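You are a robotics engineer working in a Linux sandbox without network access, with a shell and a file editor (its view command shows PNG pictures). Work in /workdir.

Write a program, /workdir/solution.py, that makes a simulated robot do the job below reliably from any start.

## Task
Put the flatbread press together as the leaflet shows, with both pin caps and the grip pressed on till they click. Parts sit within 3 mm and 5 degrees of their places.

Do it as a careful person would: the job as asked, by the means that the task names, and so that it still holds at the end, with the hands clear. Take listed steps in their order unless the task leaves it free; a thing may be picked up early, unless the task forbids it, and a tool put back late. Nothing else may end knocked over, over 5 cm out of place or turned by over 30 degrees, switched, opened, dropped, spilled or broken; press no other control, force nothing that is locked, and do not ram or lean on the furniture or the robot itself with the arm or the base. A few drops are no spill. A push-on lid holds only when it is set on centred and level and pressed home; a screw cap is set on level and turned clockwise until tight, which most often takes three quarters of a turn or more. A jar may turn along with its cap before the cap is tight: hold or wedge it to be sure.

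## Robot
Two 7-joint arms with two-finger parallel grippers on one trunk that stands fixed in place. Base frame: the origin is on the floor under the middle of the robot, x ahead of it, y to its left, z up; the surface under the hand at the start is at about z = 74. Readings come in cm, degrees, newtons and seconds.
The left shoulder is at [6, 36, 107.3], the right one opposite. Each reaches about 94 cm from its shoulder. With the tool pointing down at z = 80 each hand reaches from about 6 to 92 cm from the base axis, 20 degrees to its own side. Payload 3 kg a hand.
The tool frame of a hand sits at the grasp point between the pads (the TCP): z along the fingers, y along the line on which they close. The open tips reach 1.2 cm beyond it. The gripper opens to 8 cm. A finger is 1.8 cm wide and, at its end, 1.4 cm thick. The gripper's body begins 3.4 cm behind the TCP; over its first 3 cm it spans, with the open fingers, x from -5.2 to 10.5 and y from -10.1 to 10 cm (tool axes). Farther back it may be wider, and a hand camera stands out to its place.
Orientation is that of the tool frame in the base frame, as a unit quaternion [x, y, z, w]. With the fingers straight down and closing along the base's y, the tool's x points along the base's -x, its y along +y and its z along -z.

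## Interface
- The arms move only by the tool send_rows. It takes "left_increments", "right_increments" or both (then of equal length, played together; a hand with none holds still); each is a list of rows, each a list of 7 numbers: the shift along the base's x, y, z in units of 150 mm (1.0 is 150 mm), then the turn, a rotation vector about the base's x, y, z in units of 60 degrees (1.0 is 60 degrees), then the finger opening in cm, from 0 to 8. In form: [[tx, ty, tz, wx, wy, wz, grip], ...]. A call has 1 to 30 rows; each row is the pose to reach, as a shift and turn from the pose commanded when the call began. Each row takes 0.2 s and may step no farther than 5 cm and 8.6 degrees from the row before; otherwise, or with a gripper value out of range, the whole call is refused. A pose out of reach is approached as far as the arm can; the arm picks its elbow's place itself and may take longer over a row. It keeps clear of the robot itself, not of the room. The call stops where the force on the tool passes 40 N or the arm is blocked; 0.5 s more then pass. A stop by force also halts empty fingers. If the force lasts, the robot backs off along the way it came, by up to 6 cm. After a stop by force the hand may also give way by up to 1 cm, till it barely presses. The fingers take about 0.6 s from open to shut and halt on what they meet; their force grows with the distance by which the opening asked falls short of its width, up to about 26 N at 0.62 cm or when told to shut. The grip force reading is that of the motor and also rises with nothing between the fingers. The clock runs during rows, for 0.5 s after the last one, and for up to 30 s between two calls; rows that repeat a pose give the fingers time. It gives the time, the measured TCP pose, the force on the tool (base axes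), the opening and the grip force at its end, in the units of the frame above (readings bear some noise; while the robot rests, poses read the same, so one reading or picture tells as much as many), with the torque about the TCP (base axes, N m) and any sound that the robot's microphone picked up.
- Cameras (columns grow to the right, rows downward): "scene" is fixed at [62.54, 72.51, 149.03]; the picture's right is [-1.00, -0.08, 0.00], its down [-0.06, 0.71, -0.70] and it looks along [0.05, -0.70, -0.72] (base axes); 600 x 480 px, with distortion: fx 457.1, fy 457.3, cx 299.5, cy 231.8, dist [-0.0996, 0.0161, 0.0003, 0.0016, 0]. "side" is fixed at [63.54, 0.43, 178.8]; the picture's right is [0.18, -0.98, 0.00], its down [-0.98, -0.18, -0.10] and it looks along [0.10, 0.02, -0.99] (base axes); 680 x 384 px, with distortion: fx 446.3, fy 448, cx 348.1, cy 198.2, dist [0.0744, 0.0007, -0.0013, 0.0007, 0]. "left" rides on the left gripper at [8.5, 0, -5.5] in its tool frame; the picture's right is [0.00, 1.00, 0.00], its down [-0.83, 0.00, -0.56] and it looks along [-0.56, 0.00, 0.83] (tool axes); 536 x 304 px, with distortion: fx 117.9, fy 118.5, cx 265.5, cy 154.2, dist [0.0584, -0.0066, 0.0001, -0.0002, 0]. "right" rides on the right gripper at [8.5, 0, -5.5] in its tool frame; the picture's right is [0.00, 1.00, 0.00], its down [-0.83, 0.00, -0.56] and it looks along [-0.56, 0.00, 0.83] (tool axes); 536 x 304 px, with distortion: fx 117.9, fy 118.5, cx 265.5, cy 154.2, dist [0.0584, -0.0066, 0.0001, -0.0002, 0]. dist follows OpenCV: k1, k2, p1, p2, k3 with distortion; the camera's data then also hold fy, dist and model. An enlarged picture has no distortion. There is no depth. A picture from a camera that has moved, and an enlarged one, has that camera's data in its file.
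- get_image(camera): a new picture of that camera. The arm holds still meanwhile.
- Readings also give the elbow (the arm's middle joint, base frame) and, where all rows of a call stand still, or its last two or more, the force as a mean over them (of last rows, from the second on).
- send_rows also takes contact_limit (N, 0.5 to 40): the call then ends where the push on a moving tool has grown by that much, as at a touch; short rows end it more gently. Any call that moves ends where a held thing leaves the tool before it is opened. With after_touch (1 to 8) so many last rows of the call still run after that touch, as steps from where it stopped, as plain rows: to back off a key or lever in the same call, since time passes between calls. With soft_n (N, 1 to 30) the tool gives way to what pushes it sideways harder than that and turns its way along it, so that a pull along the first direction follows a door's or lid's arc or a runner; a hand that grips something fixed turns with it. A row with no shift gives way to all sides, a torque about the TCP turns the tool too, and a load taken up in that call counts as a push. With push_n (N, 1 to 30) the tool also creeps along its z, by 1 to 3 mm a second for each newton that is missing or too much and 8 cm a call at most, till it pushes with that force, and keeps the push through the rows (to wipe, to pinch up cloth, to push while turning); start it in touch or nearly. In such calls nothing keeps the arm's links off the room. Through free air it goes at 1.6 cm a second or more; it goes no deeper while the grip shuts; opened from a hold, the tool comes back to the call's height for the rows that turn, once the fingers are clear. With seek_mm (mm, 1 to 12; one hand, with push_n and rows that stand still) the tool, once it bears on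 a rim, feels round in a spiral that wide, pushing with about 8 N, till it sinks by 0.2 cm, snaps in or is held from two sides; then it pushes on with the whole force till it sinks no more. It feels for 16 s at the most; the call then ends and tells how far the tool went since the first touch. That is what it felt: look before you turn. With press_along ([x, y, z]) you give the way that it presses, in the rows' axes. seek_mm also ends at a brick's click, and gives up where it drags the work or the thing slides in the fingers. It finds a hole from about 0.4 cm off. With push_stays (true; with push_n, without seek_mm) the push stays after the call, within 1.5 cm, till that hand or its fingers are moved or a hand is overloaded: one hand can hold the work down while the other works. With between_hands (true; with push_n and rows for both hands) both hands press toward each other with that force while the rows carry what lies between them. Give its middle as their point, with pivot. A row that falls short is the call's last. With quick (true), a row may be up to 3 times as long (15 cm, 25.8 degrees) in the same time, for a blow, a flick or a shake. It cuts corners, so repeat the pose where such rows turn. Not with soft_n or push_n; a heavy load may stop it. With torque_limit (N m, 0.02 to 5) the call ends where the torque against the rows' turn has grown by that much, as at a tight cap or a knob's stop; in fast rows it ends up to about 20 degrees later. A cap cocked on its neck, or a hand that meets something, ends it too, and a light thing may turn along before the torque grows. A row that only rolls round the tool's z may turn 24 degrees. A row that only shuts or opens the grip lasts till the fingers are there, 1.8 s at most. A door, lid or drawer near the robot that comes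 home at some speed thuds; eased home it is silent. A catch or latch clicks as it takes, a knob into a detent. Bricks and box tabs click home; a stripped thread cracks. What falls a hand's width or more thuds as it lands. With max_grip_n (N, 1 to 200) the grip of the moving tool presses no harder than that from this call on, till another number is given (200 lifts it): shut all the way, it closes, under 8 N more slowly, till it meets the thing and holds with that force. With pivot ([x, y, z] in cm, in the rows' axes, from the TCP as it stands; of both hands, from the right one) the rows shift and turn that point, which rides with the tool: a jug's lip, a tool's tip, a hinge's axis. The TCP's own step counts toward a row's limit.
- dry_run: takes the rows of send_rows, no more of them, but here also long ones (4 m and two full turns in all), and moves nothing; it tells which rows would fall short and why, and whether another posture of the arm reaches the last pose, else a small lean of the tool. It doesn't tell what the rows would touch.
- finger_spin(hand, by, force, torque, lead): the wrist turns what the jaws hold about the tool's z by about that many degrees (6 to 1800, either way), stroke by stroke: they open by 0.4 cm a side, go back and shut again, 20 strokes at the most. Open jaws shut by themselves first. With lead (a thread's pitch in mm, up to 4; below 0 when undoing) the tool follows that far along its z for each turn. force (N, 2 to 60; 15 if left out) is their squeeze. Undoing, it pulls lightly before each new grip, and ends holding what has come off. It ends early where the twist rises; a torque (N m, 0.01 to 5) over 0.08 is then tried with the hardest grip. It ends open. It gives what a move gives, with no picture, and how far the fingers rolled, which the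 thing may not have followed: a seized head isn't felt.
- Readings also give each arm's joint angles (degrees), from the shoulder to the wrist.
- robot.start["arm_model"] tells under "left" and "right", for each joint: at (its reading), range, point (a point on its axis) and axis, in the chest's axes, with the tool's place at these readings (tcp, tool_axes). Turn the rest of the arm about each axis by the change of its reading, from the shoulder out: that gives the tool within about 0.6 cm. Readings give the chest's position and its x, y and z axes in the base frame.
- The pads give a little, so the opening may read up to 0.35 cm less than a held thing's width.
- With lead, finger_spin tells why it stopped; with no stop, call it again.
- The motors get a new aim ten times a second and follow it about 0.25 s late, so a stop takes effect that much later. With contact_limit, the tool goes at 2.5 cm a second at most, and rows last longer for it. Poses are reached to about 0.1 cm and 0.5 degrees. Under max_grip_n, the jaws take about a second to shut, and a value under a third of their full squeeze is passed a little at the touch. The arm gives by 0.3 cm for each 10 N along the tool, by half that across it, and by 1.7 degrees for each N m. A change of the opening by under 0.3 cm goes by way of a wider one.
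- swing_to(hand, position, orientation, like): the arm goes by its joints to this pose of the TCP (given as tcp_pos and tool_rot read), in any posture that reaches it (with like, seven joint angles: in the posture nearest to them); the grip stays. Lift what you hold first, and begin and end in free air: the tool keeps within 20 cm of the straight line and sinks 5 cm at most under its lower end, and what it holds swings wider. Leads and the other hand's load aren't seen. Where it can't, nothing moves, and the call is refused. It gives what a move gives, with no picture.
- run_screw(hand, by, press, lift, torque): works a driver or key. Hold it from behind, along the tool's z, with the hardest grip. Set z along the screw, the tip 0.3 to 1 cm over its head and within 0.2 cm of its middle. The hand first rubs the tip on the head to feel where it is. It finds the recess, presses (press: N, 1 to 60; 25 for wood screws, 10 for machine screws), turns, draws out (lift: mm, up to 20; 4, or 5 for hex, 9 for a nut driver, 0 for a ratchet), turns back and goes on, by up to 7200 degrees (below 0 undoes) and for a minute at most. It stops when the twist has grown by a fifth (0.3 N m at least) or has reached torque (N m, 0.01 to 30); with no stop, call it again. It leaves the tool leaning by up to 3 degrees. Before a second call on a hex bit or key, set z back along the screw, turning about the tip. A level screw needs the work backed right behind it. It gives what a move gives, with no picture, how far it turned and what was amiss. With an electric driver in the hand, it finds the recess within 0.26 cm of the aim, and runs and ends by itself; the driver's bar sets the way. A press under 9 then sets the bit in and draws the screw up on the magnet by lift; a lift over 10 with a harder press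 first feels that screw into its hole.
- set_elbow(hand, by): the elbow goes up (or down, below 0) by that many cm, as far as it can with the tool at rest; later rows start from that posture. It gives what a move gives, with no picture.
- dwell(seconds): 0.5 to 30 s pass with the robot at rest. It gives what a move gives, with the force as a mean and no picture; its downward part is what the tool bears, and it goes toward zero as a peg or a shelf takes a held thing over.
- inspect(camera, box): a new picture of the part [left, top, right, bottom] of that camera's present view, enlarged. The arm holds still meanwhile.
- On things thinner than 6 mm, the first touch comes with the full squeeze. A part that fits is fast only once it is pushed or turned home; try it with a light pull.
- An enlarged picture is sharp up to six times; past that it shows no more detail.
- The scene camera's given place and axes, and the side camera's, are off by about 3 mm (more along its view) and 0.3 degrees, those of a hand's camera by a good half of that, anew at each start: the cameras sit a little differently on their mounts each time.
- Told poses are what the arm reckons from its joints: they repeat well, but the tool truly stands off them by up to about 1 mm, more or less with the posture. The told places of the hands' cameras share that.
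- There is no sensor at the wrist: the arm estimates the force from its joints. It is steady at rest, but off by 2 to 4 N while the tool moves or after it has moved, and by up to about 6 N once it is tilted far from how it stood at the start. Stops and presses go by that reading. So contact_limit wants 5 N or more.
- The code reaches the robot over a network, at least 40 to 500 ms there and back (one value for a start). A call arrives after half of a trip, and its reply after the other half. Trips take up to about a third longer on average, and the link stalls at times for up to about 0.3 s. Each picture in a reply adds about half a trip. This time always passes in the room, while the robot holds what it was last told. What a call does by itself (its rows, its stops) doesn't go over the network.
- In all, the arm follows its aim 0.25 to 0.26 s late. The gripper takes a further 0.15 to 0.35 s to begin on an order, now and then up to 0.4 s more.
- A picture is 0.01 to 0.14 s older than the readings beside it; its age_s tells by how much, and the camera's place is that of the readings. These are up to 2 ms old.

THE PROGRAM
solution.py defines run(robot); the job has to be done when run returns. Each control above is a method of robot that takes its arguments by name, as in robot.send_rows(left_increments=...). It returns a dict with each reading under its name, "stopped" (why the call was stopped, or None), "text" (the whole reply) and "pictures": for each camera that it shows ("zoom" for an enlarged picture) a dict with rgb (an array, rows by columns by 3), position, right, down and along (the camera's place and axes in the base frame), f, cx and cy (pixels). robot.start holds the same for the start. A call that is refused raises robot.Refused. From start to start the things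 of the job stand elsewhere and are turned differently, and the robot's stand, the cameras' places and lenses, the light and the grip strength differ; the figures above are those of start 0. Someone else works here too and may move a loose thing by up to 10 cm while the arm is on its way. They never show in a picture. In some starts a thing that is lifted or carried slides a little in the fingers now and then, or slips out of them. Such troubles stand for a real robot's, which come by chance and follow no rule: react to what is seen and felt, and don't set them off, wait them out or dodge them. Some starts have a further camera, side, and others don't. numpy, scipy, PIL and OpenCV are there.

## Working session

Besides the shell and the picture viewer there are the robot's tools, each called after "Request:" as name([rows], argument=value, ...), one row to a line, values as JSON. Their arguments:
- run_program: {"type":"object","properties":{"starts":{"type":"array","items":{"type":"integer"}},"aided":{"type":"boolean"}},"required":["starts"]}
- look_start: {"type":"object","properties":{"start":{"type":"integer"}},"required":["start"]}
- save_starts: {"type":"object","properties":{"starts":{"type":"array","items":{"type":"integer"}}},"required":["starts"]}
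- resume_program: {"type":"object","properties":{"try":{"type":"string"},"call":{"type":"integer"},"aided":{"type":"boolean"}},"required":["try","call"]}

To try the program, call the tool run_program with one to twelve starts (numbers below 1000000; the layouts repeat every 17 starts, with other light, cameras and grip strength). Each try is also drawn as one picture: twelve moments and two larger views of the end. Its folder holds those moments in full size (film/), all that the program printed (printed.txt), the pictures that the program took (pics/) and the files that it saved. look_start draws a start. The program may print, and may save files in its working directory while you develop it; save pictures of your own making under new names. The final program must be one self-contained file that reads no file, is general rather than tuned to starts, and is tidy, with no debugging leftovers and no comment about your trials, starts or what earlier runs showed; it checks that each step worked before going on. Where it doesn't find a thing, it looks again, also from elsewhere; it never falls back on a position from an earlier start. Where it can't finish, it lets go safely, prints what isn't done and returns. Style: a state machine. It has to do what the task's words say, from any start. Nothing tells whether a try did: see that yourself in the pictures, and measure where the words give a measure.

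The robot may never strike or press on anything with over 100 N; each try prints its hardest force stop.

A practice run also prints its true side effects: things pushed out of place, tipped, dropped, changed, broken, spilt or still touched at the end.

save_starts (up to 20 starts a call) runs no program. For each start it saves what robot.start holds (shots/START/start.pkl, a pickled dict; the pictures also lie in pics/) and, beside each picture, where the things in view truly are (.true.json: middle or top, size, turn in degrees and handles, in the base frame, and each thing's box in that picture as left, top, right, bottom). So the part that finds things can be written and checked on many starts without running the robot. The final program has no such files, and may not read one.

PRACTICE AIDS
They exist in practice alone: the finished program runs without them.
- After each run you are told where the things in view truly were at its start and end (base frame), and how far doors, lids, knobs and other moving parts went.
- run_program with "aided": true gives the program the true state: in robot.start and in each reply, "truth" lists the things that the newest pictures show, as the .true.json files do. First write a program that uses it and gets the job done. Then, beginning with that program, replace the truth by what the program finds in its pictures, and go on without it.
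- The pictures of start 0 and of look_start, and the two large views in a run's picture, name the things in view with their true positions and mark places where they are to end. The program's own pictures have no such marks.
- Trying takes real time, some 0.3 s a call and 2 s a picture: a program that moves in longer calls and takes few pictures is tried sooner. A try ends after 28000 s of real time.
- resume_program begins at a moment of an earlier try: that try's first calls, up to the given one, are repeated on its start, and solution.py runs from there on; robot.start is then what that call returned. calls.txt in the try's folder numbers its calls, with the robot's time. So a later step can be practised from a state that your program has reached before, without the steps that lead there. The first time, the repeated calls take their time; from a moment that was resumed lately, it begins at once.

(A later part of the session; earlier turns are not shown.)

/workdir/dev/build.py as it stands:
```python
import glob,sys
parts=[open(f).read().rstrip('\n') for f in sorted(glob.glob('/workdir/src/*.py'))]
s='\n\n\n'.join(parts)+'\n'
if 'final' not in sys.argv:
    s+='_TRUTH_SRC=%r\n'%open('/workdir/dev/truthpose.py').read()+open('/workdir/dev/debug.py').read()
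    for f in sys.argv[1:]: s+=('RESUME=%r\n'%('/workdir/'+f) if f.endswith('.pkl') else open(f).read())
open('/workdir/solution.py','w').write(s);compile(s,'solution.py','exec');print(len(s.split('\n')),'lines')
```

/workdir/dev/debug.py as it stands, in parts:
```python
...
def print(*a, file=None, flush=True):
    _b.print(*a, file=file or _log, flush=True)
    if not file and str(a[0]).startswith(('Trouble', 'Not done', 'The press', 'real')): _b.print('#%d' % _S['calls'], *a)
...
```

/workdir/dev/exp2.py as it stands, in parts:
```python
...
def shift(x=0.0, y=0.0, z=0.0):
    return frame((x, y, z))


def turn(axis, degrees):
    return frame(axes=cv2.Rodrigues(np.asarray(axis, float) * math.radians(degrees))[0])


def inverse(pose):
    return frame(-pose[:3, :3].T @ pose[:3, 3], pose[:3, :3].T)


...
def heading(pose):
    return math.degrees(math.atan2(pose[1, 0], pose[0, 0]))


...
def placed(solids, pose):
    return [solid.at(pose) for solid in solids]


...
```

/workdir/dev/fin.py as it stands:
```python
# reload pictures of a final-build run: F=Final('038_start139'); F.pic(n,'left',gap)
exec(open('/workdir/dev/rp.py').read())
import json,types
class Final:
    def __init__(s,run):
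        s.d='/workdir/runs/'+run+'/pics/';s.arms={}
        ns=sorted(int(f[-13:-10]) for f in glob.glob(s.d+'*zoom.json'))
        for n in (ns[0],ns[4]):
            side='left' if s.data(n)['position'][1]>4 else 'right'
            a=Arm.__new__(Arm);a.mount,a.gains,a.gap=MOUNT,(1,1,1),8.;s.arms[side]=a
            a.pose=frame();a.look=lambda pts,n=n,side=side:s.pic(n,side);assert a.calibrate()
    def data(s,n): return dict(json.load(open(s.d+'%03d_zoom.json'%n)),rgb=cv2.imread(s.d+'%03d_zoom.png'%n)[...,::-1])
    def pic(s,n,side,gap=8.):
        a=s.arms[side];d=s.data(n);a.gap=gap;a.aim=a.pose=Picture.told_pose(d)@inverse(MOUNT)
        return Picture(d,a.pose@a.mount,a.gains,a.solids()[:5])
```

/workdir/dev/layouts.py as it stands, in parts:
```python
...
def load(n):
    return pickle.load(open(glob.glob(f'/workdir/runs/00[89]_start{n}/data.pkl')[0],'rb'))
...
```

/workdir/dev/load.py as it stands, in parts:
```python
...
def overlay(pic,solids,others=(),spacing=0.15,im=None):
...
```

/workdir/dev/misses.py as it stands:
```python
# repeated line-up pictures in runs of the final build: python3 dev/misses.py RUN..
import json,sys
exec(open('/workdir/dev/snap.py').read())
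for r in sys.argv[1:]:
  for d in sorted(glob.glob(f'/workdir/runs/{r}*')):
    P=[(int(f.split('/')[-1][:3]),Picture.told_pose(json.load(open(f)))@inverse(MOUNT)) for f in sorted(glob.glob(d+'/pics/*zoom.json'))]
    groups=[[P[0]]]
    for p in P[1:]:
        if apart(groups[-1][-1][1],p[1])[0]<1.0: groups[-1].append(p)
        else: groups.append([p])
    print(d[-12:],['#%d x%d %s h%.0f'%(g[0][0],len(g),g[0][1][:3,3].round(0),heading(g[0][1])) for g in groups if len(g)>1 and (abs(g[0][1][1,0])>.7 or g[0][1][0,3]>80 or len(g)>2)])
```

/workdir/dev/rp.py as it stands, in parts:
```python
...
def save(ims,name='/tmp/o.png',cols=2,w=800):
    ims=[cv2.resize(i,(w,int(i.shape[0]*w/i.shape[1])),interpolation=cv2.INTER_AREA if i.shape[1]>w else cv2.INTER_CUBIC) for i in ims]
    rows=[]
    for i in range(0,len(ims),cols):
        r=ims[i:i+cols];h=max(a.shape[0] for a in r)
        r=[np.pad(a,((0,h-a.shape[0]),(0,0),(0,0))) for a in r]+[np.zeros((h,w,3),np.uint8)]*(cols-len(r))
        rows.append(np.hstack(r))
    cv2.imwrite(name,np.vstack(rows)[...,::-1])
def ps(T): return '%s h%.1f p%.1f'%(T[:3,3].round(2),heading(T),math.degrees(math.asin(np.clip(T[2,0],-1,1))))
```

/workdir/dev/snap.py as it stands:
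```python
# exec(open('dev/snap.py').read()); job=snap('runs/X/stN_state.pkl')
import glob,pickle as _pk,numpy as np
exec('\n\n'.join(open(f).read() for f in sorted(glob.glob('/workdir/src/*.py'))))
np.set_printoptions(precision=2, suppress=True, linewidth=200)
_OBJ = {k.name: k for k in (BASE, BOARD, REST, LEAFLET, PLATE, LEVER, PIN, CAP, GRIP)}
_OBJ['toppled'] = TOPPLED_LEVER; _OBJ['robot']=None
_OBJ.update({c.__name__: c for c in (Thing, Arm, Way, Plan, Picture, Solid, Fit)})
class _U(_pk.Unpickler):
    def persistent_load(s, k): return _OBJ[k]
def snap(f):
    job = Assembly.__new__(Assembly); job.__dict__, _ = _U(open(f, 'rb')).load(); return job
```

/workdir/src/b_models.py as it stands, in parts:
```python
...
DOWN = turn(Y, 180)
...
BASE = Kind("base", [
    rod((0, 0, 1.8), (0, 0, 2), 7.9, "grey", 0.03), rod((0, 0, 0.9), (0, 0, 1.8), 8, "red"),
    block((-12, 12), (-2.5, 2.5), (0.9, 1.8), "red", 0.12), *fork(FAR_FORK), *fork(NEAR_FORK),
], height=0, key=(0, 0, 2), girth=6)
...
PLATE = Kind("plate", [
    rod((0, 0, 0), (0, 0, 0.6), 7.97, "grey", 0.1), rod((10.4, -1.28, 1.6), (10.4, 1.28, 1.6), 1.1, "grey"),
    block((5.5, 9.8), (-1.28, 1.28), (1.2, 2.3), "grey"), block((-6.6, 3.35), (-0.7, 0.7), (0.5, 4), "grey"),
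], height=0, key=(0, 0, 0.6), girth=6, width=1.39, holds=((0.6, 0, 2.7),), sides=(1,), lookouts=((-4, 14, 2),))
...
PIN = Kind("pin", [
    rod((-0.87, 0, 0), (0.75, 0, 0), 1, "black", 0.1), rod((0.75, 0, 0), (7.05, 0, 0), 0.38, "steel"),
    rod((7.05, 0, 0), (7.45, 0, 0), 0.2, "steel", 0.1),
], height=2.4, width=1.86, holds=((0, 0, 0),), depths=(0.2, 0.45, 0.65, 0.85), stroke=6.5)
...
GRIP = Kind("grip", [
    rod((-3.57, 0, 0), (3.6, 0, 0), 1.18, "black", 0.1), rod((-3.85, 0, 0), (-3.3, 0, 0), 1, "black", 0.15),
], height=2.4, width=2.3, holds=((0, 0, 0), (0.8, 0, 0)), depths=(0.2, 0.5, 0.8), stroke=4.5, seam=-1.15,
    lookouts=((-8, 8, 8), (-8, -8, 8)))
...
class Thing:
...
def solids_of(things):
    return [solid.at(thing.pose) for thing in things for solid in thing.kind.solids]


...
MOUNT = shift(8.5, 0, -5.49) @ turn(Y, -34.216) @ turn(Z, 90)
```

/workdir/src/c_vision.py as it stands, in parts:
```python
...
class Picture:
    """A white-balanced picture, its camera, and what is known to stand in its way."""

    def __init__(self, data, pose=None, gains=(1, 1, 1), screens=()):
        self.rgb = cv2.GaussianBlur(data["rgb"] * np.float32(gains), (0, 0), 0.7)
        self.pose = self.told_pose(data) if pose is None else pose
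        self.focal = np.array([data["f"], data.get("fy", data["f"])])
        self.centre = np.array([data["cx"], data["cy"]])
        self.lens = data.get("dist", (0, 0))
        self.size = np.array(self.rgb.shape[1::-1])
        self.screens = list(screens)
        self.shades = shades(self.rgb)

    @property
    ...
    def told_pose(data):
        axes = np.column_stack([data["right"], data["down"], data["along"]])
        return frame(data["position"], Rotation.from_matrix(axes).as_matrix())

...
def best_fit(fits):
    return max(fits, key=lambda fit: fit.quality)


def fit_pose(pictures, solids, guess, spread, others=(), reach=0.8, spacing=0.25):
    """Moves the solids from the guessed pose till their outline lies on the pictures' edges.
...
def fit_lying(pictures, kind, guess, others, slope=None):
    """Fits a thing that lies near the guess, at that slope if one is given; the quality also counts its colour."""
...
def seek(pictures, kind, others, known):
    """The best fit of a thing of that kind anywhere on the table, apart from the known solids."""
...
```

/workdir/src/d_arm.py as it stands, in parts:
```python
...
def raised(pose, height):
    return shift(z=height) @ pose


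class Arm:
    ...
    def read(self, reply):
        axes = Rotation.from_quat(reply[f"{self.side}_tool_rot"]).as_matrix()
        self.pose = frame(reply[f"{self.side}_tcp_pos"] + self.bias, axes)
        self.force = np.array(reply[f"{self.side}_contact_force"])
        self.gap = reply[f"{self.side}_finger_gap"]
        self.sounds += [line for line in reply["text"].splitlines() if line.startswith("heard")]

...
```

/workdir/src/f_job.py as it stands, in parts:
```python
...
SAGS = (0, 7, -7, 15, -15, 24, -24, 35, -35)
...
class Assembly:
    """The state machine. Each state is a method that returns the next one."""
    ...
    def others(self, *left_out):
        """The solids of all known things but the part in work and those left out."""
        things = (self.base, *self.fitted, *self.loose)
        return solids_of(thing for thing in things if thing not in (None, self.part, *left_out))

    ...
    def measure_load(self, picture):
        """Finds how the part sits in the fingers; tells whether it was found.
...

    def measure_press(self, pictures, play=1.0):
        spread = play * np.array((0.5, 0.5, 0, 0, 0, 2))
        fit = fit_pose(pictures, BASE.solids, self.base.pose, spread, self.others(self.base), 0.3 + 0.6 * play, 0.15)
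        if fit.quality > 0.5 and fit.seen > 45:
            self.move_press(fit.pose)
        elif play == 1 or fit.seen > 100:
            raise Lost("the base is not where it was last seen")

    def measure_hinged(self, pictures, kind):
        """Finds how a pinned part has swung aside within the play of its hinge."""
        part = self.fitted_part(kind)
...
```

View /tmp/o.png

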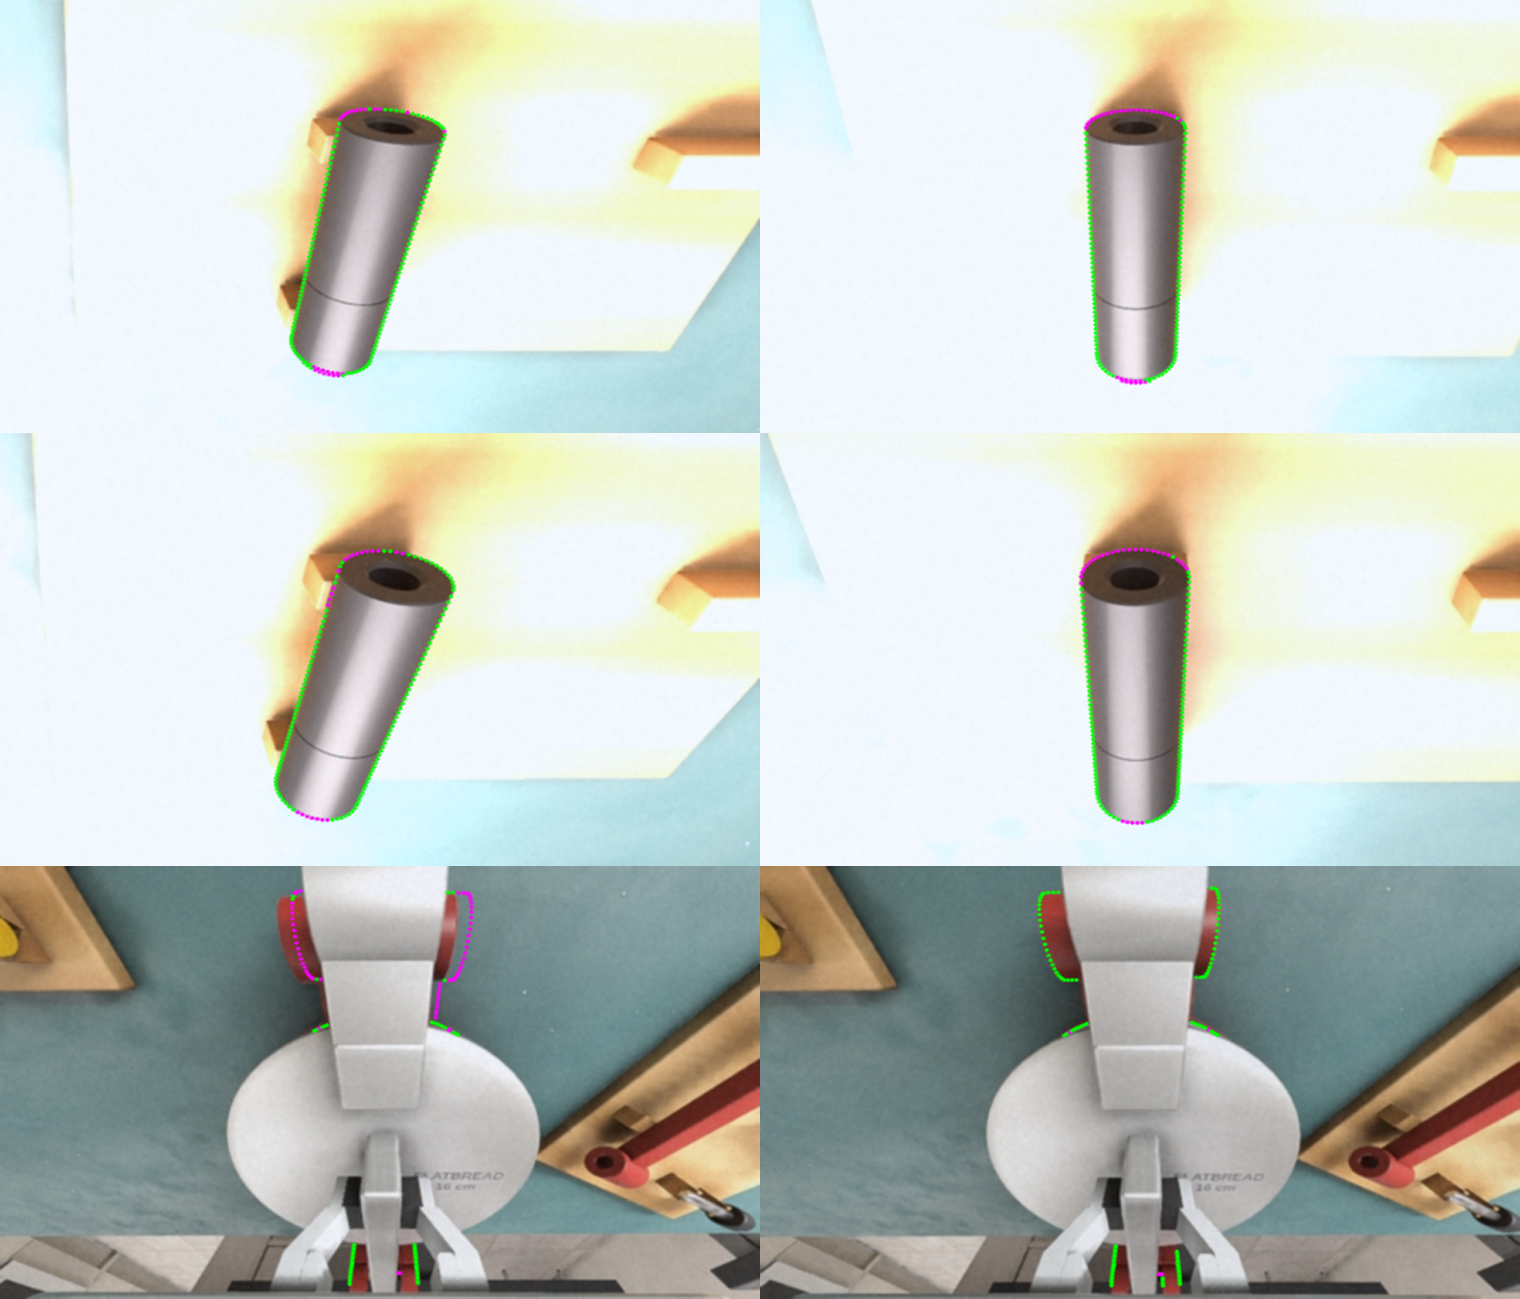

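```bash
cd /workdir && cat dev/t_meas.py | head -30; python3 - <<'E'
s=open('src/f_job.py').read()
old=s[s.index("    def measure_press(self, pictures, play=1.0):"):s.index("        if fit.quality > 0.5 and fit.seen > 45:")]
new='''    def measure_press(self, pictures, play=1.0):
        """Measures the base; with more play if much of it is in view and yet it fits poorly."""
        def fit_with(share):
            return fit_pose(pictures, BASE.solids, self.base.pose, share * np.array((0.5, 0.5, 0, 0, 0, 2)),
                            self.others(self.base), 0.3 + 0.6 * share, 0.15)

        fit = fit_with(play)
        if fit.quality < 0.7 and fit.seen > 100:
            fit = best_fit([fit, fit_with(play + 0.45)])
'''
open('src/f_job.py','w').write(s.replace(old,new))
s=open('src/c_vision.py').read()
old='''    """A white-balanced picture, its camera, and what is known to stand in its way."""

    def __init__(self, data, pose=None, gains=(1, 1, 1), screens=()):
        self.rgb = cv2.GaussianBlur(data["rgb"] * np.float32(gains), (0, 0), 0.7)
'''
new='''    """A white-balanced picture, dimmed if overexposed, its camera, and what is known to stand in its way."""

    def __init__(self, data, pose=None, gains=(1, 1, 1), screens=()):
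        self.rgb = cv2.GaussianBlur(data["rgb"] * np.float32(gains), (0, 0), 0.7)
        self.rgb /= max(1.0, np.median(self.rgb[::8, ::8]) / 212)
'''
assert old in s
open('src/c_vision.py','w').write(s.replace(old,new))
E
python3 - <<'E'
exec(open('/workdir/dev/fin.py').read())
F=Final('038_start139')
for ns in ((264,266),(285,287)):
    P=[F.pic(n,'right') for n in ns]
    f=fit_lying(P,GRIP,shift(77.3,-18,76.9)@turn(Z,172),[],slope=0);print(ns,f.quality,ps(f.pose),P[0].rgb.dtype)
F=Final('038_start119')
for n0,n in ((34,39),(60,65),(84,88)):
    p=F.pic(n0,'left',1.4);a=F.arms['left'];a.load=Thing(PLATE,inverse(shift(.6,0,2.7)@turn(Z,180)@DOWN))
    job=Assembly.__new__(Assembly);job.arm=a;job.base=Thing(BASE,shift(72,8.5,73.9));job.fitted=[];job.loose=[];job.part=None
    job.measure_load(p);p.screens+=placed(solids_of([a.load]),a.pose);job.measure_press([p]);print(n0,ps(job.base.pose))
    p=F.pic(n,'left',1.4);job.measure_load(p);p.screens+=placed(solids_of([a.load]),a.pose);job.measure_press([p],.15);print(n,ps(job.base.pose))
# pin drift replay
for run,ns in (('038_start122',(67,70,73,79,85,90,96,102,108)),('036_start112',(71,73,77,83,89))):
    F=Final(run);a=F.arms['left'];F.pic(ns[0],'left',1.9)
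    for depth in (.2,):
        a.load=Thing(PIN,inverse(turn(Z,180)@DOWN@shift(z=-depth)));job=types.SimpleNamespace(arm=a,others=lambda:[]);n0=a.load.pose
        for n in ns: Assembly.measure_load(job,F.pic(n,'left',1.9));print(run,n,ps(inverse(n0)@a.load.pose))
M=[]
for f in glob.glob('/workdir/runs/03[568]*/pics/*zoom.png'):
    M.append((np.median(cv2.imread(f)[::8,::8]),f[14:26]))
print(len(M),collections.Counter(r for m,r in M if m>215))
E
```

```text
exec(open('/workdir/dev/t_dims.py').read().replace("if __name__=='__main__': exec(sys.argv[1])",""))
def job(a):
    name,(run,n,T)=a
    P=[V(run[:-1],n-1),V(run[:-1],n)];p=P[-1]
    j=Assembly.__new__(Assembly);j.base=p.world[0];j.fitted=[];j.loose=p.world[1:];j.part=p.part;j.troubles=0
    k=KINDS[name];f=j.fit_part(P,k,p.part.pose)
    ts=[t for kk,t in p.true if kk is k]
    e=min((f.pose[:3,3]-t[:3,3] for t in ts),key=np.linalg.norm) if ts else np.zeros(3)
    return round(float(f.quality),2),run[1:3]+'/'+run[9:-1]+'v%d'%n,(f.pose[:3,3]-T[:3,3]).round(2).tolist()
for name,st in (('pin','approach'),('grip','approach'),('pin','check')):
    with mp.Pool(2) as p: R=sorted(p.map(job,[(name,c) for c in cases(name,st)]))
    print(name,st,len(R),np.mean([r[0] for r in R]).round(3),R[:6], np.median([r[2] for r in R],axis=0))
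(264, 266) 0.8632748227812571 [ 77.17 -17.96  76.82] h171.6 p0.0 float32
(285, 287) 0.894736119855583 [ 77.18 -17.95  76.81] h171.5 p0.0 float32
34 [72.17  8.38 73.9 ] h-0.9 p-0.0
39 [72.03  8.58 73.9 ] h0.2 p0.0
60 [72.16  8.39 73.9 ] h-1.0 p-0.0
65 [72.04  8.59 73.9 ] h0.1 p0.0
84 [72.14  8.41 73.9 ] h-0.8 p0.0
88 [72.06  8.58 73.9 ] h0.1 p0.0
038_start122 67 [-0.01 -0.   -0.  ] h-0.3 p-0.1
038_start122 70 [-0.01  0.02 -0.01] h-0.3 p-0.1
038_start122 73 [ 0.06  0.01 -0.  ] h-0.6 p-0.1
038_start122 79 [0.07 0.02 0.01] h-0.6 p0.0
038_start122 85 [0.07 0.02 0.01] h-0.4 p0.1
038_start122 90 [0.08 0.02 0.02] h-0.4 p0.1
038_start122 96 [0.09 0.02 0.03] h-0.4 p0.2
038_start122 102 [0.09 0.01 0.03] h-0.2 p0.3
038_start122 108 [0.09 0.   0.04] h-0.1 p0.3
036_start112 71 [ 0.05 -0.   -0.01] h-0.6 p-0.1
036_start112 73 [ 0.06 -0.01 -0.  ] h-0.8 p0.1
036_start112 77 [ 0.06  0.01 -0.  ] h-0.9 p0.2
036_start112 83 [ 0.08  0.02 -0.  ] h-0.8 p0.3
036_start112 89 [0.09 0.02 0.  ] h-0.7 p0.3
1826 Counter({'038_start139': 12, '035_start105': 4, '035_start109': 3, '038_start119': 2})
```

```bash
cd /workdir && timeout 500 python3 dev/t_meas.py; python3 dev/build.py final && awk 'length>120' solution.py | wc -l; cp solution.py bak/final_039.py; cp -r src bak/src_039
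```

```text
pin approach 55 0.938 [(0.0, '29/79v46', [-1.0, -3.0, -0.09]), (0.74, '29/74v38', [-0.01, 0.08, 0.02]), (0.76, '22/40v25', [0.01, -0.01, -0.02]), (0.8, '22/40v17', [0.09, -0.03, 0.12]), (0.83, '22/49v18', [0.02, 0.12, -0.0]), (0.83, '22/49v40', [0.01, 0.1, 0.01])] [0.   0.   0.03]
grip approach 51 0.924 [(0.0, '29/79v65', [-8.22, -8.0, 2.0]), (0.83, '29/73v67', [-0.03, 0.01, 0.05]), (0.83, '29/75v63', [-0.02, 0.0, 0.0]), (0.86, '22/49v57', [0.05, 0.01, 0.07]), (0.87, '27/61v57', [-0.02, 0.0, 0.03]), (0.88, '27/68v57', [-0.01, 0.0, 0.05])] [0.02 0.   0.05]
pin check 52 0.947 [(0.71, '22/49v23', [0.03, 0.16, -0.03]), (0.82, '27/68v23', [-0.02, 0.03, 0.03]), (0.85, '29/75v45', [-0.01, 0.06, 0.03]), (0.89, '27/61v23', [0.01, -0.0, -0.02]), (0.89, '29/74v48', [-0.01, 0.02, 0.01]), (0.9, '22/40v30', [0.01, -0.02, -0.02])] [-0.01   0.015  0.03 ]
1529 lines
0
```

Request:
run_program(starts=[153,154,155,156,157,158,159,160,161,162,163,164])

```text
start 153: the program ran to its end; ended at 471 s after 260 calls; force stops 0; side effects: none; picture: runs/039_start153/film.png
truly, at the start (base frame, cm): press plate middle [68.3, 33.1, 76.0], turned -96.0 degrees; press lever middle [79.2, -12.1, 77.0], turned -117.0 degrees; hinge pin middle [71.9, -21.9, 77.0], turned -123.0 degrees; hinge pin middle [65.2, -18.5, 77.0], turned -123.0 degrees; pin cap middle [83.2, 23.8, 76.6], turned 89.0 degrees; pin cap middle [83.3, 30.8, 76.6], turned 89.0 degrees; lever grip middle [81.1, -24.4, 77.0], turned -117.0 degrees; parts board middle [75.5, -18.7, 75.5], turned -117.0 degrees; press base middle [72.0, 8.5, 77.8], turned -90.0 degrees; cap rest middle [83.3, 27.3, 75.1], turned -91.0 degrees
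truly, at the end (base frame, cm): press plate middle [73.7, 8.5, 78.0], turned -90.0 degrees; press lever middle [71.5, 8.5, 80.6], turned -90.0 degrees; hinge pin middle [61.6, 8.4, 80.5], turned -180.0 degrees; hinge pin middle [82.4, 8.3, 77.5], turned -180.0 degrees; pin cap middle [61.6, 12.2, 80.5], turned 0.0 degrees; pin cap middle [82.4, 12.1, 77.5], turned 1.0 degrees; lever grip middle [82.0, 8.5, 80.6], turned -90.0 degrees; cap rest middle [83.3, 27.3, 75.1], turned -91.0 degrees; parts board middle [75.5, -18.7, 75.5], turned -117.0 degrees; press base middle [72.0, 8.5, 77.8], turned -90.0 degrees
Trouble: the plate slipped out of the fingers.
The plate is in place.
The plate's pin is in place.
The plate's pin cap is in place.
The lever is in place.
The lever's pin is in place.
The lever's pin cap is in place.
The grip is in place.
The press is put together.

start 154: the program ran to its end; ended at 453 s after 262 calls; force stops 0; side effects: none; picture: runs/039_start154/film.png
truly, at the start (base frame, cm): press plate middle [65.0, 30.5, 76.0], turned 161.0 degrees; press lever middle [74.1, -13.5, 77.0], turned -68.0 degrees; hinge pin middle [76.8, -25.4, 77.0], turned -74.0 degrees; hinge pin middle [69.8, -28.2, 77.0], turned -74.0 degrees; pin cap middle [84.3, 31.6, 76.6], turned 109.0 degrees; pin cap middle [82.0, 38.2, 76.6], turned 109.0 degrees; lever grip middle [84.6, -20.1, 77.0], turned -68.0 degrees; parts board middle [76.7, -20.5, 75.5], turned -68.0 degrees; press base middle [72.0, 8.5, 77.8], turned -90.0 degrees; cap rest middle [83.1, 34.9, 75.1], turned -71.0 degrees
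truly, at the end (base frame, cm): press plate middle [73.8, 8.5, 78.0], turned -90.0 degrees; press lever middle [71.5, 8.6, 80.6], turned -90.0 degrees; hinge pin middle [82.4, 8.3, 77.5], turned -180.0 degrees; hinge pin middle [61.6, 8.3, 80.5], turned -1.0 degrees; pin cap middle [61.6, 12.1, 80.5], turned 0.0 degrees; pin cap middle [82.4, 12.1, 77.5], turned -180.0 degrees; lever grip middle [82.0, 8.6, 80.6], turned -90.0 degrees; cap rest middle [83.2, 34.9, 75.1], turned -71.0 degrees; parts board middle [76.7, -20.5, 75.5], turned -68.0 degrees; press base middle [72.0, 8.5, 77.8], turned -90.0 degrees
The plate is in place.
The plate's pin is in place.
The plate's pin cap is in place.
The lever is in place.
The lever's pin is in place.
The lever's pin cap is in place.
Trouble: the grip has shifted in the fingers.
The grip is in place.
The press is put together.

start 155: the program ran to its end; ended at 475 s after 277 calls; force stops 0; side effects: none; picture: runs/039_start155/film.png
truly, at the start (base frame, cm): press plate middle [65.5, 36.7, 76.0], turned 145.0 degrees; press lever middle [74.4, -13.5, 77.0], turned -97.0 degrees; hinge pin middle [71.0, -25.3, 77.0], turned -102.0 degrees; hinge pin middle [63.6, -24.3, 77.0], turned -102.0 degrees; pin cap middle [84.7, 30.0, 76.6], turned 86.0 degrees; pin cap middle [85.3, 37.0, 76.6], turned 86.0 degrees; lever grip middle [80.4, -24.3, 77.0], turned -97.0 degrees; parts board middle [73.3, -21.0, 75.5], turned -97.0 degrees; press base middle [72.0, 8.5, 77.8], turned -90.0 degrees; cap rest middle [85.0, 33.5, 75.1], turned -94.0 degrees
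truly, at the end (base frame, cm): press plate middle [73.7, 8.5, 78.0], turned -90.0 degrees; press lever middle [71.5, 8.5, 80.6], turned -90.0 degrees; hinge pin middle [82.4, 8.4, 77.5], turned -180.0 degrees; hinge pin middle [61.6, 8.4, 80.6], turned -27.0 degrees; pin cap middle [82.4, 12.2, 77.5], turned 180.0 degrees; pin cap middle [61.6, 12.2, 80.6], turned -1.0 degrees; lever grip middle [82.0, 8.6, 80.6], turned -90.0 degrees; parts board middle [73.3, -21.0, 75.5], turned -97.0 degrees; cap rest middle [84.9, 33.5, 75.1], turned -93.0 degrees; press base middle [72.0, 8.5, 77.8], turned -90.0 degrees
Trouble: the hand met something on its way down to the plate.
The plate is in place.
The plate's pin is in place.
The plate's pin cap is in place.
The lever is in place.
The lever's pin is in place.
The lever's pin cap is in place.
The grip is in place.
The press is put together.

start 156: the program ran to its end; ended at 407 s after 240 calls; force stops 0; side effects: none; picture: runs/039_start156/film.png
truly, at the start (base frame, cm): press plate middle [68.0, 37.7, 76.0], turned 103.0 degrees; press lever middle [71.6, -7.0, 77.0], turned -98.0 degrees; hinge pin middle [67.9, -18.6, 77.0], turned -104.0 degrees; hinge pin middle [60.5, -17.5, 77.0], turned -104.0 degrees; pin cap middle [85.5, 31.9, 76.6], turned 86.0 degrees; pin cap middle [85.9, 38.9, 76.6], turned 86.0 degrees; lever grip middle [77.4, -17.9, 77.0], turned -98.0 degrees; parts board middle [70.3, -14.4, 75.5], turned -98.0 degrees; press base middle [72.0, 13.5, 77.8], turned -90.0 degrees; cap rest middle [85.7, 35.4, 75.1], turned -94.0 degrees
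truly, at the end (base frame, cm): press plate middle [73.7, 13.6, 78.0], turned -90.0 degrees; press lever middle [71.5, 13.5, 80.6], turned -90.0 degrees; hinge pin middle [61.6, 13.4, 80.5], turned -177.0 degrees; hinge pin middle [82.4, 13.4, 77.5], turned -2.0 degrees; pin cap middle [82.4, 17.2, 77.5], turned 0.0 degrees; pin cap middle [61.6, 17.2, 80.5], turned 0.0 degrees; lever grip middle [82.0, 13.6, 80.6], turned -90.0 degrees; cap rest middle [85.7, 35.4, 75.1], turned -94.0 degrees; parts board middle [70.3, -14.5, 75.5], turned -99.0 degrees; press base middle [72.0, 13.5, 77.8], turned -90.0 degrees
The plate is in place.
The plate's pin is in place.
The plate's pin cap is in place.
The lever is in place.
The lever's pin is in place.
The lever's pin cap is in place.
The grip is in place.
The press is put together.

start 157: the program ran to its end; ended at 410 s after 240 calls; force stops 0; side effects: none; picture: runs/039_start157/film.png
truly, at the start (base frame, cm): press plate middle [69.1, 34.8, 76.0], turned -86.0 degrees; press lever middle [74.2, -7.4, 77.0], turned -93.0 degrees; hinge pin middle [71.6, -19.3, 77.0], turned -99.0 degrees; hinge pin middle [64.1, -18.9, 77.0], turned -99.0 degrees; pin cap middle [84.7, 25.5, 76.6], turned 89.0 degrees; pin cap middle [84.8, 32.5, 76.6], turned 89.0 degrees; lever grip middle [81.0, -17.8, 77.0], turned -93.0 degrees; parts board middle [73.6, -14.9, 75.5], turned -93.0 degrees; press base middle [72.0, 8.5, 77.8], turned -90.0 degrees
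truly, at the end (base frame, cm): press plate middle [73.7, 8.5, 78.0], turned -90.0 degrees; press lever middle [71.5, 8.5, 80.6], turned -90.0 degrees; hinge pin middle [61.6, 8.4, 80.5], turned -2.0 degrees; hinge pin middle [82.4, 8.3, 77.5], turned -180.0 degrees; pin cap middle [61.6, 12.2, 80.5], turned 0.0 degrees; pin cap middle [82.4, 12.1, 77.5], turned 0.0 degrees; lever grip middle [82.0, 8.4, 80.6], turned -90.0 degrees; cap rest middle [84.7, 28.9, 75.1], turned -91.0 degrees; parts board middle [73.6, -14.9, 75.5], turned -93.0 degrees; press base middle [72.0, 8.5, 77.8], turned -90.0 degrees
The plate is in place.
The plate's pin is in place.
The plate's pin cap is in place.
The lever is in place.
The lever's pin is in place.
The lever's pin cap is in place.
The grip is in place.
The press is put together.

start 158: the program ran to its end; ended at 491 s after 287 calls; force stops 0; side effects: none; picture: runs/039_start158/film.png
truly, at the start (base frame, cm): press plate middle [67.6, 27.2, 76.0], turned -138.0 degrees; press lever middle [69.2, -17.2, 77.0], turned -85.0 degrees; hinge pin middle [68.3, -29.4, 77.0], turned -90.0 degrees; hinge pin middle [60.8, -30.1, 77.0], turned -90.0 degrees; pin cap middle [84.1, 23.8, 76.6], turned 91.0 degrees; pin cap middle [84.0, 30.8, 76.6], turned 91.0 degrees; lever grip middle [77.3, -26.6, 77.0], turned -85.0 degrees; parts board middle [69.6, -24.7, 75.5], turned -85.0 degrees; press base middle [72.0, 3.5, 77.8], turned -90.0 degrees
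truly, at the end (base frame, cm): press plate middle [73.8, 3.5, 78.0], turned -90.0 degrees; press lever middle [71.5, 3.5, 80.6], turned -90.0 degrees; hinge pin middle [61.6, 3.3, 80.5], turned -1.0 degrees; hinge pin middle [82.4, 3.3, 77.5], turned 180.0 degrees; pin cap middle [61.6, 7.1, 80.5], turned 0.0 degrees; pin cap middle [82.4, 7.1, 77.5], turned 180.0 degrees; lever grip middle [82.0, 3.5, 80.6], turned -90.0 degrees; parts board middle [69.6, -24.8, 75.5], turned -85.0 degrees; cap rest middle [83.9, 27.3, 75.1], turned -90.0 degrees; press base middle [72.0, 3.5, 77.8], turned -90.0 degrees
The plate is in place.
The plate's pin is in place.
The plate's pin cap is in place.
The lever is in place.
The lever's pin is in place.
The lever's pin cap is in place.
The grip is in place.
The press is put together.

start 159: the program ran to its end; ended at 445 s after 233 calls; force stops 0; side effects: none; picture: runs/039_start159/film.png
truly, at the start (base frame, cm): press plate middle [66.5, 38.2, 76.0], turned -96.0 degrees; press lever middle [72.5, -7.0, 77.0], turned -93.0 degrees; hinge pin middle [69.9, -18.9, 77.0], turned -98.0 degrees; hinge pin middle [62.4, -18.5, 77.0], turned -98.0 degrees; pin cap middle [84.3, 30.7, 76.6], turned 97.0 degrees; pin cap middle [83.4, 37.6, 76.6], turned 97.0 degrees; lever grip middle [79.2, -17.4, 77.0], turned -93.0 degrees; parts board middle [71.9, -14.5, 75.5], turned -93.0 degrees; press base middle [72.0, 13.5, 77.8], turned -90.0 degrees; cap rest middle [83.9, 34.1, 75.1], turned -83.0 degrees
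truly, at the end (base frame, cm): press plate middle [73.7, 13.5, 78.0], turned -90.0 degrees; press lever middle [71.5, 13.5, 80.6], turned -90.0 degrees; hinge pin middle [61.6, 13.4, 80.5], turned -180.0 degrees; hinge pin middle [82.4, 13.3, 77.5], turned -180.0 degrees; pin cap middle [61.6, 17.2, 80.6], turned 0.0 degrees; pin cap middle [82.4, 17.1, 77.5], turned 180.0 degrees; lever grip middle [82.0, 13.6, 80.6], turned -90.0 degrees; cap rest middle [83.9, 34.1, 75.1], turned -84.0 degrees; parts board middle [71.9, -14.5, 75.5], turned -93.0 degrees; press base middle [72.0, 13.5, 77.8], turned -90.0 degrees
The plate is in place.
The plate's pin is in place.
The plate's pin cap is in place.
The lever is in place.
The lever's pin is in place.
The lever's pin cap is in place.
The grip is in place.
The press is put together.

start 160: the program ran to its end; ended at 463 s after 245 calls; force stops 0; side effects: none; picture: runs/039_start160/film.png
truly, at the start (base frame, cm): press plate middle [66.6, 28.5, 76.0], turned -3.0 degrees; press lever middle [69.6, -13.6, 77.0], turned -77.0 degrees; hinge pin middle [70.4, -25.7, 77.0], turned -82.0 degrees; hinge pin middle [63.1, -27.4, 77.0], turned -82.0 degrees; pin cap middle [81.3, 19.5, 76.6], turned 90.0 degrees; pin cap middle [81.2, 26.5, 76.6], turned 90.0 degrees; lever grip middle [78.9, -21.7, 77.0], turned -77.0 degrees; parts board middle [71.1, -20.9, 75.5], turned -77.0 degrees; cap rest middle [81.3, 23.0, 75.1], turned -90.0 degrees; press base middle [72.0, 3.5, 77.8], turned -90.0 degrees
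truly, at the end (base frame, cm): press plate middle [73.7, 3.6, 78.0], turned -90.0 degrees; press lever middle [71.5, 3.6, 80.6], turned -90.0 degrees; hinge pin middle [82.4, 3.3, 77.5], turned -180.0 degrees; hinge pin middle [61.6, 3.4, 80.5], turned 180.0 degrees; pin cap middle [61.6, 7.2, 80.5], turned 0.0 degrees; pin cap middle [82.4, 7.1, 77.5], turned 180.0 degrees; lever grip middle [82.0, 3.5, 80.6], turned -90.0 degrees; parts board middle [71.1, -21.0, 75.5], turned -77.0 degrees; cap rest middle [81.3, 22.9, 75.1], turned -90.0 degrees; press base middle [72.0, 3.5, 77.8], turned -90.0 degrees
Trouble: the hand met something on its way down to the plate.
The plate is in place.
The plate's pin is in place.
The plate's pin cap is in place.
The lever is in place.
The lever's pin is in place.
The lever's pin cap is in place.
The grip is in place.
The press is put together.

start 161: the program ran to its end; ended at 368 s after 220 calls; force stops 0; side effects: none; picture: runs/039_start161/film.png
truly, at the start (base frame, cm): press plate middle [66.9, 27.6, 76.0], turned 126.0 degrees; press lever middle [76.5, -14.9, 77.0], turned -109.0 degrees; hinge pin middle [70.7, -25.6, 77.0], turned -114.0 degrees; hinge pin middle [63.6, -23.2, 77.0], turned -114.0 degrees; pin cap middle [84.8, 23.5, 76.6], turned 85.0 degrees; pin cap middle [85.4, 30.5, 76.6], turned 85.0 degrees; lever grip middle [80.1, -26.7, 77.0], turned -109.0 degrees; parts board middle [73.8, -21.9, 75.5], turned -109.0 degrees; press base middle [72.0, 3.5, 77.8], turned -90.0 degrees; cap rest middle [85.1, 27.0, 75.1], turned -95.0 degrees
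truly, at the end (base frame, cm): press plate middle [73.8, 3.5, 78.0], turned -90.0 degrees; press lever middle [71.5, 3.6, 80.6], turned -90.0 degrees; hinge pin middle [61.6, 3.4, 80.5], turned 180.0 degrees; hinge pin middle [82.4, 3.4, 77.5], turned -180.0 degrees; pin cap middle [82.4, 7.2, 77.5], turned -180.0 degrees; pin cap middle [61.6, 7.2, 80.5], turned 0.0 degrees; lever grip middle [82.0, 3.5, 80.6], turned -90.0 degrees; parts board middle [73.9, -21.9, 75.5], turned -109.0 degrees; cap rest middle [85.2, 26.9, 75.1], turned -96.0 degrees; press base middle [72.0, 3.5, 77.8], turned -90.0 degrees
The plate is in place.
The plate's pin is in place.
The plate's pin cap is in place.
The lever is in place.
The lever's pin is in place.
The lever's pin cap is in place.
The grip is in place.
The press is put together.

start 162: the program ran to its end; ended at 338 s after 216 calls; force stops 0; side effects: none; picture: runs/039_start162/film.png
truly, at the start (base frame, cm): press plate middle [69.2, 30.1, 76.0], turned 6.0 degrees; press lever middle [74.1, -19.8, 77.0], turned -105.0 degrees; hinge pin middle [69.1, -31.0, 77.0], turned -110.0 degrees; hinge pin middle [61.8, -29.1, 77.0], turned -110.0 degrees; pin cap middle [83.5, 13.8, 76.6], turned 84.0 degrees; pin cap middle [84.3, 20.7, 76.6], turned 84.0 degrees; lever grip middle [78.6, -31.4, 77.0], turned -105.0 degrees; parts board middle [72.0, -27.0, 75.5], turned -105.0 degrees; press base middle [72.0, -1.5, 77.8], turned -90.0 degrees; cap rest middle [83.9, 17.3, 75.1], turned -96.0 degrees
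truly, at the end (base frame, cm): press plate middle [73.8, -1.5, 78.0], turned -90.0 degrees; press lever middle [71.5, -1.4, 80.6], turned -90.0 degrees; hinge pin middle [61.6, -1.6, 80.5], turned -2.0 degrees; hinge pin middle [82.4, -1.6, 77.5], turned 180.0 degrees; pin cap middle [82.4, 2.2, 77.5], turned 180.0 degrees; pin cap middle [61.6, 2.2, 80.5], turned 0.0 degrees; lever grip middle [82.0, -1.5, 80.6], turned -90.0 degrees; parts board middle [71.9, -27.0, 75.5], turned -105.0 degrees; cap rest middle [83.9, 17.1, 75.1], turned -97.0 degrees
The plate is in place.
The plate's pin is in place.
The plate's pin cap is in place.
The lever is in place.
The lever's pin is in place.
The lever's pin cap is in place.
The grip is in place.
The press is put together.

start 163: the program ran to its end; ended at 428 s after 247 calls; force stops 0; side effects: none; picture: runs/039_start163/film.png
truly, at the start (base frame, cm): press plate middle [67.6, 39.0, 76.0], turned 71.0 degrees; press lever middle [74.5, -5.6, 77.0], turned -90.0 degrees; hinge pin middle [72.5, -17.6, 77.0], turned -96.0 degrees; hinge pin middle [65.0, -17.5, 77.0], turned -96.0 degrees; pin cap middle [85.4, 33.2, 76.6], turned 87.0 degrees; pin cap middle [85.8, 40.2, 76.6], turned 87.0 degrees; lever grip middle [81.8, -15.6, 77.0], turned -90.0 degrees; parts board middle [74.3, -13.1, 75.5], turned -90.0 degrees; press base middle [72.0, 13.5, 77.8], turned -90.0 degrees
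truly, at the end (base frame, cm): press plate middle [73.7, 13.5, 78.0], turned -90.0 degrees; press lever middle [71.5, 13.4, 80.6], turned -90.0 degrees; hinge pin middle [61.6, 13.4, 80.5], turned -178.0 degrees; hinge pin middle [82.4, 13.3, 77.5], turned -2.0 degrees; pin cap middle [82.4, 17.1, 77.5], turned 0.0 degrees; pin cap middle [61.6, 17.2, 80.5], turned 0.0 degrees; lever grip middle [82.0, 13.4, 80.6], turned -90.0 degrees; cap rest middle [85.5, 36.7, 75.1], turned -91.0 degrees; press base middle [72.0, 13.5, 77.8], turned -90.0 degrees; parts board middle [74.3, -13.1, 75.5], turned -90.0 degrees
The plate is in place.
The plate's pin is in place.
The plate's pin cap is in place.
The lever is in place.
The lever's pin is in place.
The lever's pin cap is in place.
The grip is in place.
The press is put together.

start 164: the program ran to its end; ended at 401 s after 215 calls; force stops 0; side effects: none; picture: runs/039_start164/film.png
truly, at the start (base frame, cm): press plate middle [67.2, 26.3, 76.0], turned -45.0 degrees; press lever middle [71.0, -23.0, 77.0], turned -94.0 degrees; hinge pin middle [68.2, -34.9, 77.0], turned -99.0 degrees; hinge pin middle [60.7, -34.4, 77.0], turned -99.0 degrees; pin cap middle [84.7, 20.4, 76.6], turned 93.0 degrees; pin cap middle [84.3, 27.4, 76.6], turned 93.0 degrees; lever grip middle [77.6, -33.5, 77.0], turned -94.0 degrees; parts board middle [70.3, -30.5, 75.5], turned -94.0 degrees; press base middle [72.0, -1.5, 77.8], turned -90.0 degrees
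truly, at the end (base frame, cm): press plate middle [73.7, -1.5, 78.0], turned -90.0 degrees; press lever middle [71.5, -1.5, 80.6], turned -90.0 degrees; hinge pin middle [61.6, -1.6, 80.6], turned -179.0 degrees; hinge pin middle [82.4, -1.6, 77.5], turned -180.0 degrees; pin cap middle [61.6, 2.2, 80.6], turned 0.0 degrees; pin cap middle [82.4, 2.2, 77.5], turned 180.0 degrees; lever grip middle [82.0, -1.5, 80.6], turned -90.0 degrees; parts board middle [70.3, -30.5, 75.5], turned -94.0 degrees; cap rest middle [84.4, 23.8, 75.1], turned -90.0 degrees
The plate is in place.
The plate's pin is in place.
The plate's pin cap is in place.
The lever is in place.
The lever's pin is in place.
The lever's pin cap is in place.
The grip is in place.
The press is put together.
```

```bash
cd /workdir; python3 dev/misses.py 039; python3 - <<'E'
exec(open('/workdir/dev/fin.py').read())
for run,sl in (('039_start154',slice(-18,None)),('039_start158',slice(-22,None))):
    print(run)
    for f in sorted(glob.glob(f'/workdir/runs/{run}/pics/*zoom.json'))[sl]:
        T=Picture.told_pose(json.load(open(f)))@inverse(MOUNT); print(' ',f[-13:-10],T[:3,3].round(1),T[:3,2].round(2),'h%.0f'%heading(T))
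F=Final('038_start120');a=F.arms['left'];ims=[]
P=[F.pic(n,'left') for n in (247,249)]
f=seek(P,GRIP,[],[]);print(f.quality,ps(f.pose));g=fit_lying(P,GRIP,f.pose,[],slope=0).pose
if g[0,0]>0: g=g@turn(Z,180)
F.pic(256,'left',2.3);a.load=Thing(GRIP,inverse(raised(a.pose,-3.5))@g);n0=a.load.pose;print(ps(inverse(n0)))
job=types.SimpleNamespace(arm=a,others=lambda:[])
for n in (256,258,260,264):
    p=F.pic(n,'left',2.3)
    print(n,[(s,round(f.quality,2),f.seen) for s in SAGS for f in [fit_pose([p],GRIP.solids,a.pose@turn(Y,s)@a.load.pose,(.1,.05,.1,0,1.5,.5),[],spacing=.15)]])
    print(Assembly.measure_load(job,p),ps(inverse(n0)@a.load.pose));ims.append(overlay(p,placed(GRIP.solids,a.pose@a.load.pose)))
ims=ims[:3]
for r in (155,160):
    z=sorted(glob.glob('/workdir/runs/039_start%d/film/*.png'%r))
    for f in z[:3]:
        im=cv2.imread(f)[...,::-1].copy();cv2.putText(im,'%d %s'%(r,f[-10:-4]),(75,30),0,.9,(255,0,255),2);ims.append(im)
save(ims,cols=3,w=560)
E
```

```text
039_start153 []
039_start154 ['#43 x3 [72.  8. 81.] h-1']
039_start155 []
039_start156 ['#40 x4 [72. 14. 81.] h-1', '#144 x3 [70. 14. 84.] h-180']
039_start157 []
039_start158 ['#59 x3 [73.  3. 81.] h-0']
039_start159 ['#141 x3 [70. 13. 84.] h179']
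039_start160 []
039_start161 ['#139 x4 [70.  3. 84.] h-180']
039_start162 []
039_start163 ['#40 x4 [72. 13. 81.] h0']
039_start164 []
039_start154
  211 [61.5 14.3 83.5] [-0.   -0.01 -1.  ] h90
  224 [ 80.6 -13.3  84.9] [ 0.16 -0.01 -0.99] h-159
  226 [ 83.1 -19.9  84.9] [ 0.16 -0.02 -0.99] h-159
  233 [ 84.4 -20.1  80.8] [ 0.19  0.   -0.98] h-157
  243 [57.7 -0.7 84.9] [ 0.35  0.07 -0.94] h178
  245 [57.7 -7.6 84.9] [ 0.35  0.07 -0.94] h178
  251 [60.8 -7.1 79.4] [ 0.34  0.06 -0.94] h178
  253 [77.7 16.4 89.1] [ 0.34 -0.13 -0.93] h-178
  255 [77.7  0.3 89.1] [ 0.34 -0.14 -0.93] h-178
  259 [77.7  0.3 89.1] [ 0.34 -0.14 -0.93] h-178
  267 [55.4  3.7 85. ] [ 0.35  0.13 -0.93] h177
  269 [55.4 -3.4 84.8] [ 0.34  0.13 -0.93] h177
  275 [58.3 -2.1 79.5] [ 0.34 -0.   -0.94] h179
  279 [78.  16.7 89.3] [ 0.34 -0.13 -0.93] h-177
  281 [78.   0.7 89.3] [ 0.33 -0.13 -0.93] h-177
  284 [85.8  8.8 83.4] [ 0.33 -0.13 -0.93] h-177
  294 [73.4 15.4 89.9] [-0. -0. -1.] h-180
  296 [73.4  8.4 90. ] [-0.  0. -1.] h-180
039_start158
  216 [84.  24.  81.1] [ 0.14 -0.   -0.99] h91
  218 [61.5  9.4 87.4] [ 0.   -0.01 -1.  ] h90
  226 [61.7  9.5 83.5] [-0.   -0.01 -1.  ] h90
  239 [ 78.1 -33.6  84.9] [-0.08 -0.01 -1.  ] h-177
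  241 [ 77.7 -26.6  84.9] [-0.08 -0.01 -1.  ] h-177
  248 [ 77.1 -26.6  80.8] [ 0.  0. -1.] h-175
  258 [63.6 -3.  84.9] [ 0.34  0.07 -0.94] h178
  260 [ 63.5 -10.1  84.8] [ 0.34  0.06 -0.94] h178
  264 [ 67.1 -15.9  84.9] [-0.  0. -1.] h179
  266 [67.  -8.8 84.9] [ 0. -0. -1.] h180
  272 [67.1 -9.  79.1] [-0.  0. -1.] h180
  280 [63.5 -3.1 84.9] [ 0.35  0.06 -0.93] h178
  282 [ 63.4 -10.   84.9] [ 0.35  0.06 -0.93] h178
  288 [66.9 -9.4 79.4] [ 0.34  0.07 -0.94] h178
  296 [65.3 -3.1 84.9] [ 0.35  0.05 -0.94] h178
  298 [ 65.3 -10.1  84.9] [ 0.35  0.05 -0.94] h178
  304 [68.5 -9.7 79.3] [ 0.34  0.06 -0.94] h177
  306 [77.9 11.5 89. ] [ 0.32 -0.26 -0.91] h-175
  308 [77.9 -4.5 89. ] [ 0.32 -0.27 -0.91] h-175
  311 [86.   3.8 83.1] [ 0.34 -0.26 -0.9 ] h-174
  322 [73.7 10.5 90.1] [-0.  0. -1.] h180
  324 [73.7  3.4 89.9] [-0.  0. -1.] h-180
0.904098729390421 [62.   -6.53 75.13] h179.1 p-0.7
[1.12 0.04 0.74] h-1.5 p-20.1
256 [(0, np.float64(0.86), 80), (7, np.float64(0.84), 85), (-7, np.float64(0.65), 74), (15, np.float64(0.2), 127), (-15, np.float64(0.66), 54), (24, np.float64(0.24), 92), (-24, np.float64(0.72), 45), (35, np.float64(0.22), 68), (-35, np.float64(0.71), 38)]
True [ 0.08 -0.01  0.07] h0.1 p-0.4
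258 [(0, np.float64(1.0), 58), (7, np.float64(0.67), 68), (-7, np.float64(0.75), 47), (15, np.float64(0.47), 23), (-15, np.float64(1.0), 31), (24, np.float64(0.72), 108), (-24, np.float64(0.86), 34), (35, np.float64(0.58), 54), (-35, np.float64(0.79), 38)]
True [0.08 0.01 0.05] h-0.0 p-0.4
260 [(0, np.float64(0.73), 61), (7, np.float64(0.59), 70), (-7, np.float64(0.78), 51), (15, np.float64(0.36), 23), (-15, np.float64(1.0), 31), (24, np.float64(0.56), 102), (-24, np.float64(0.86), 34), (35, np.float64(0.58), 55), (-35, np.float64(0.79), 38)]
True [0.08 0.   0.04] h-0.1 p-0.2
264 [(0, np.float64(0.72), 83), (7, np.float64(0.6), 83), (-7, np.float64(0.56), 84), (15, np.float64(0.19), 126), (-15, np.float64(0.37), 87), (24, np.float64(0.32), 114), (-24, np.float64(0.37), 75), (35, np.float64(0.21), 85), (-35, np.float64(0.4), 62)]
True [ 0.11 -0.01  0.07] h0.0 p-0.1
```

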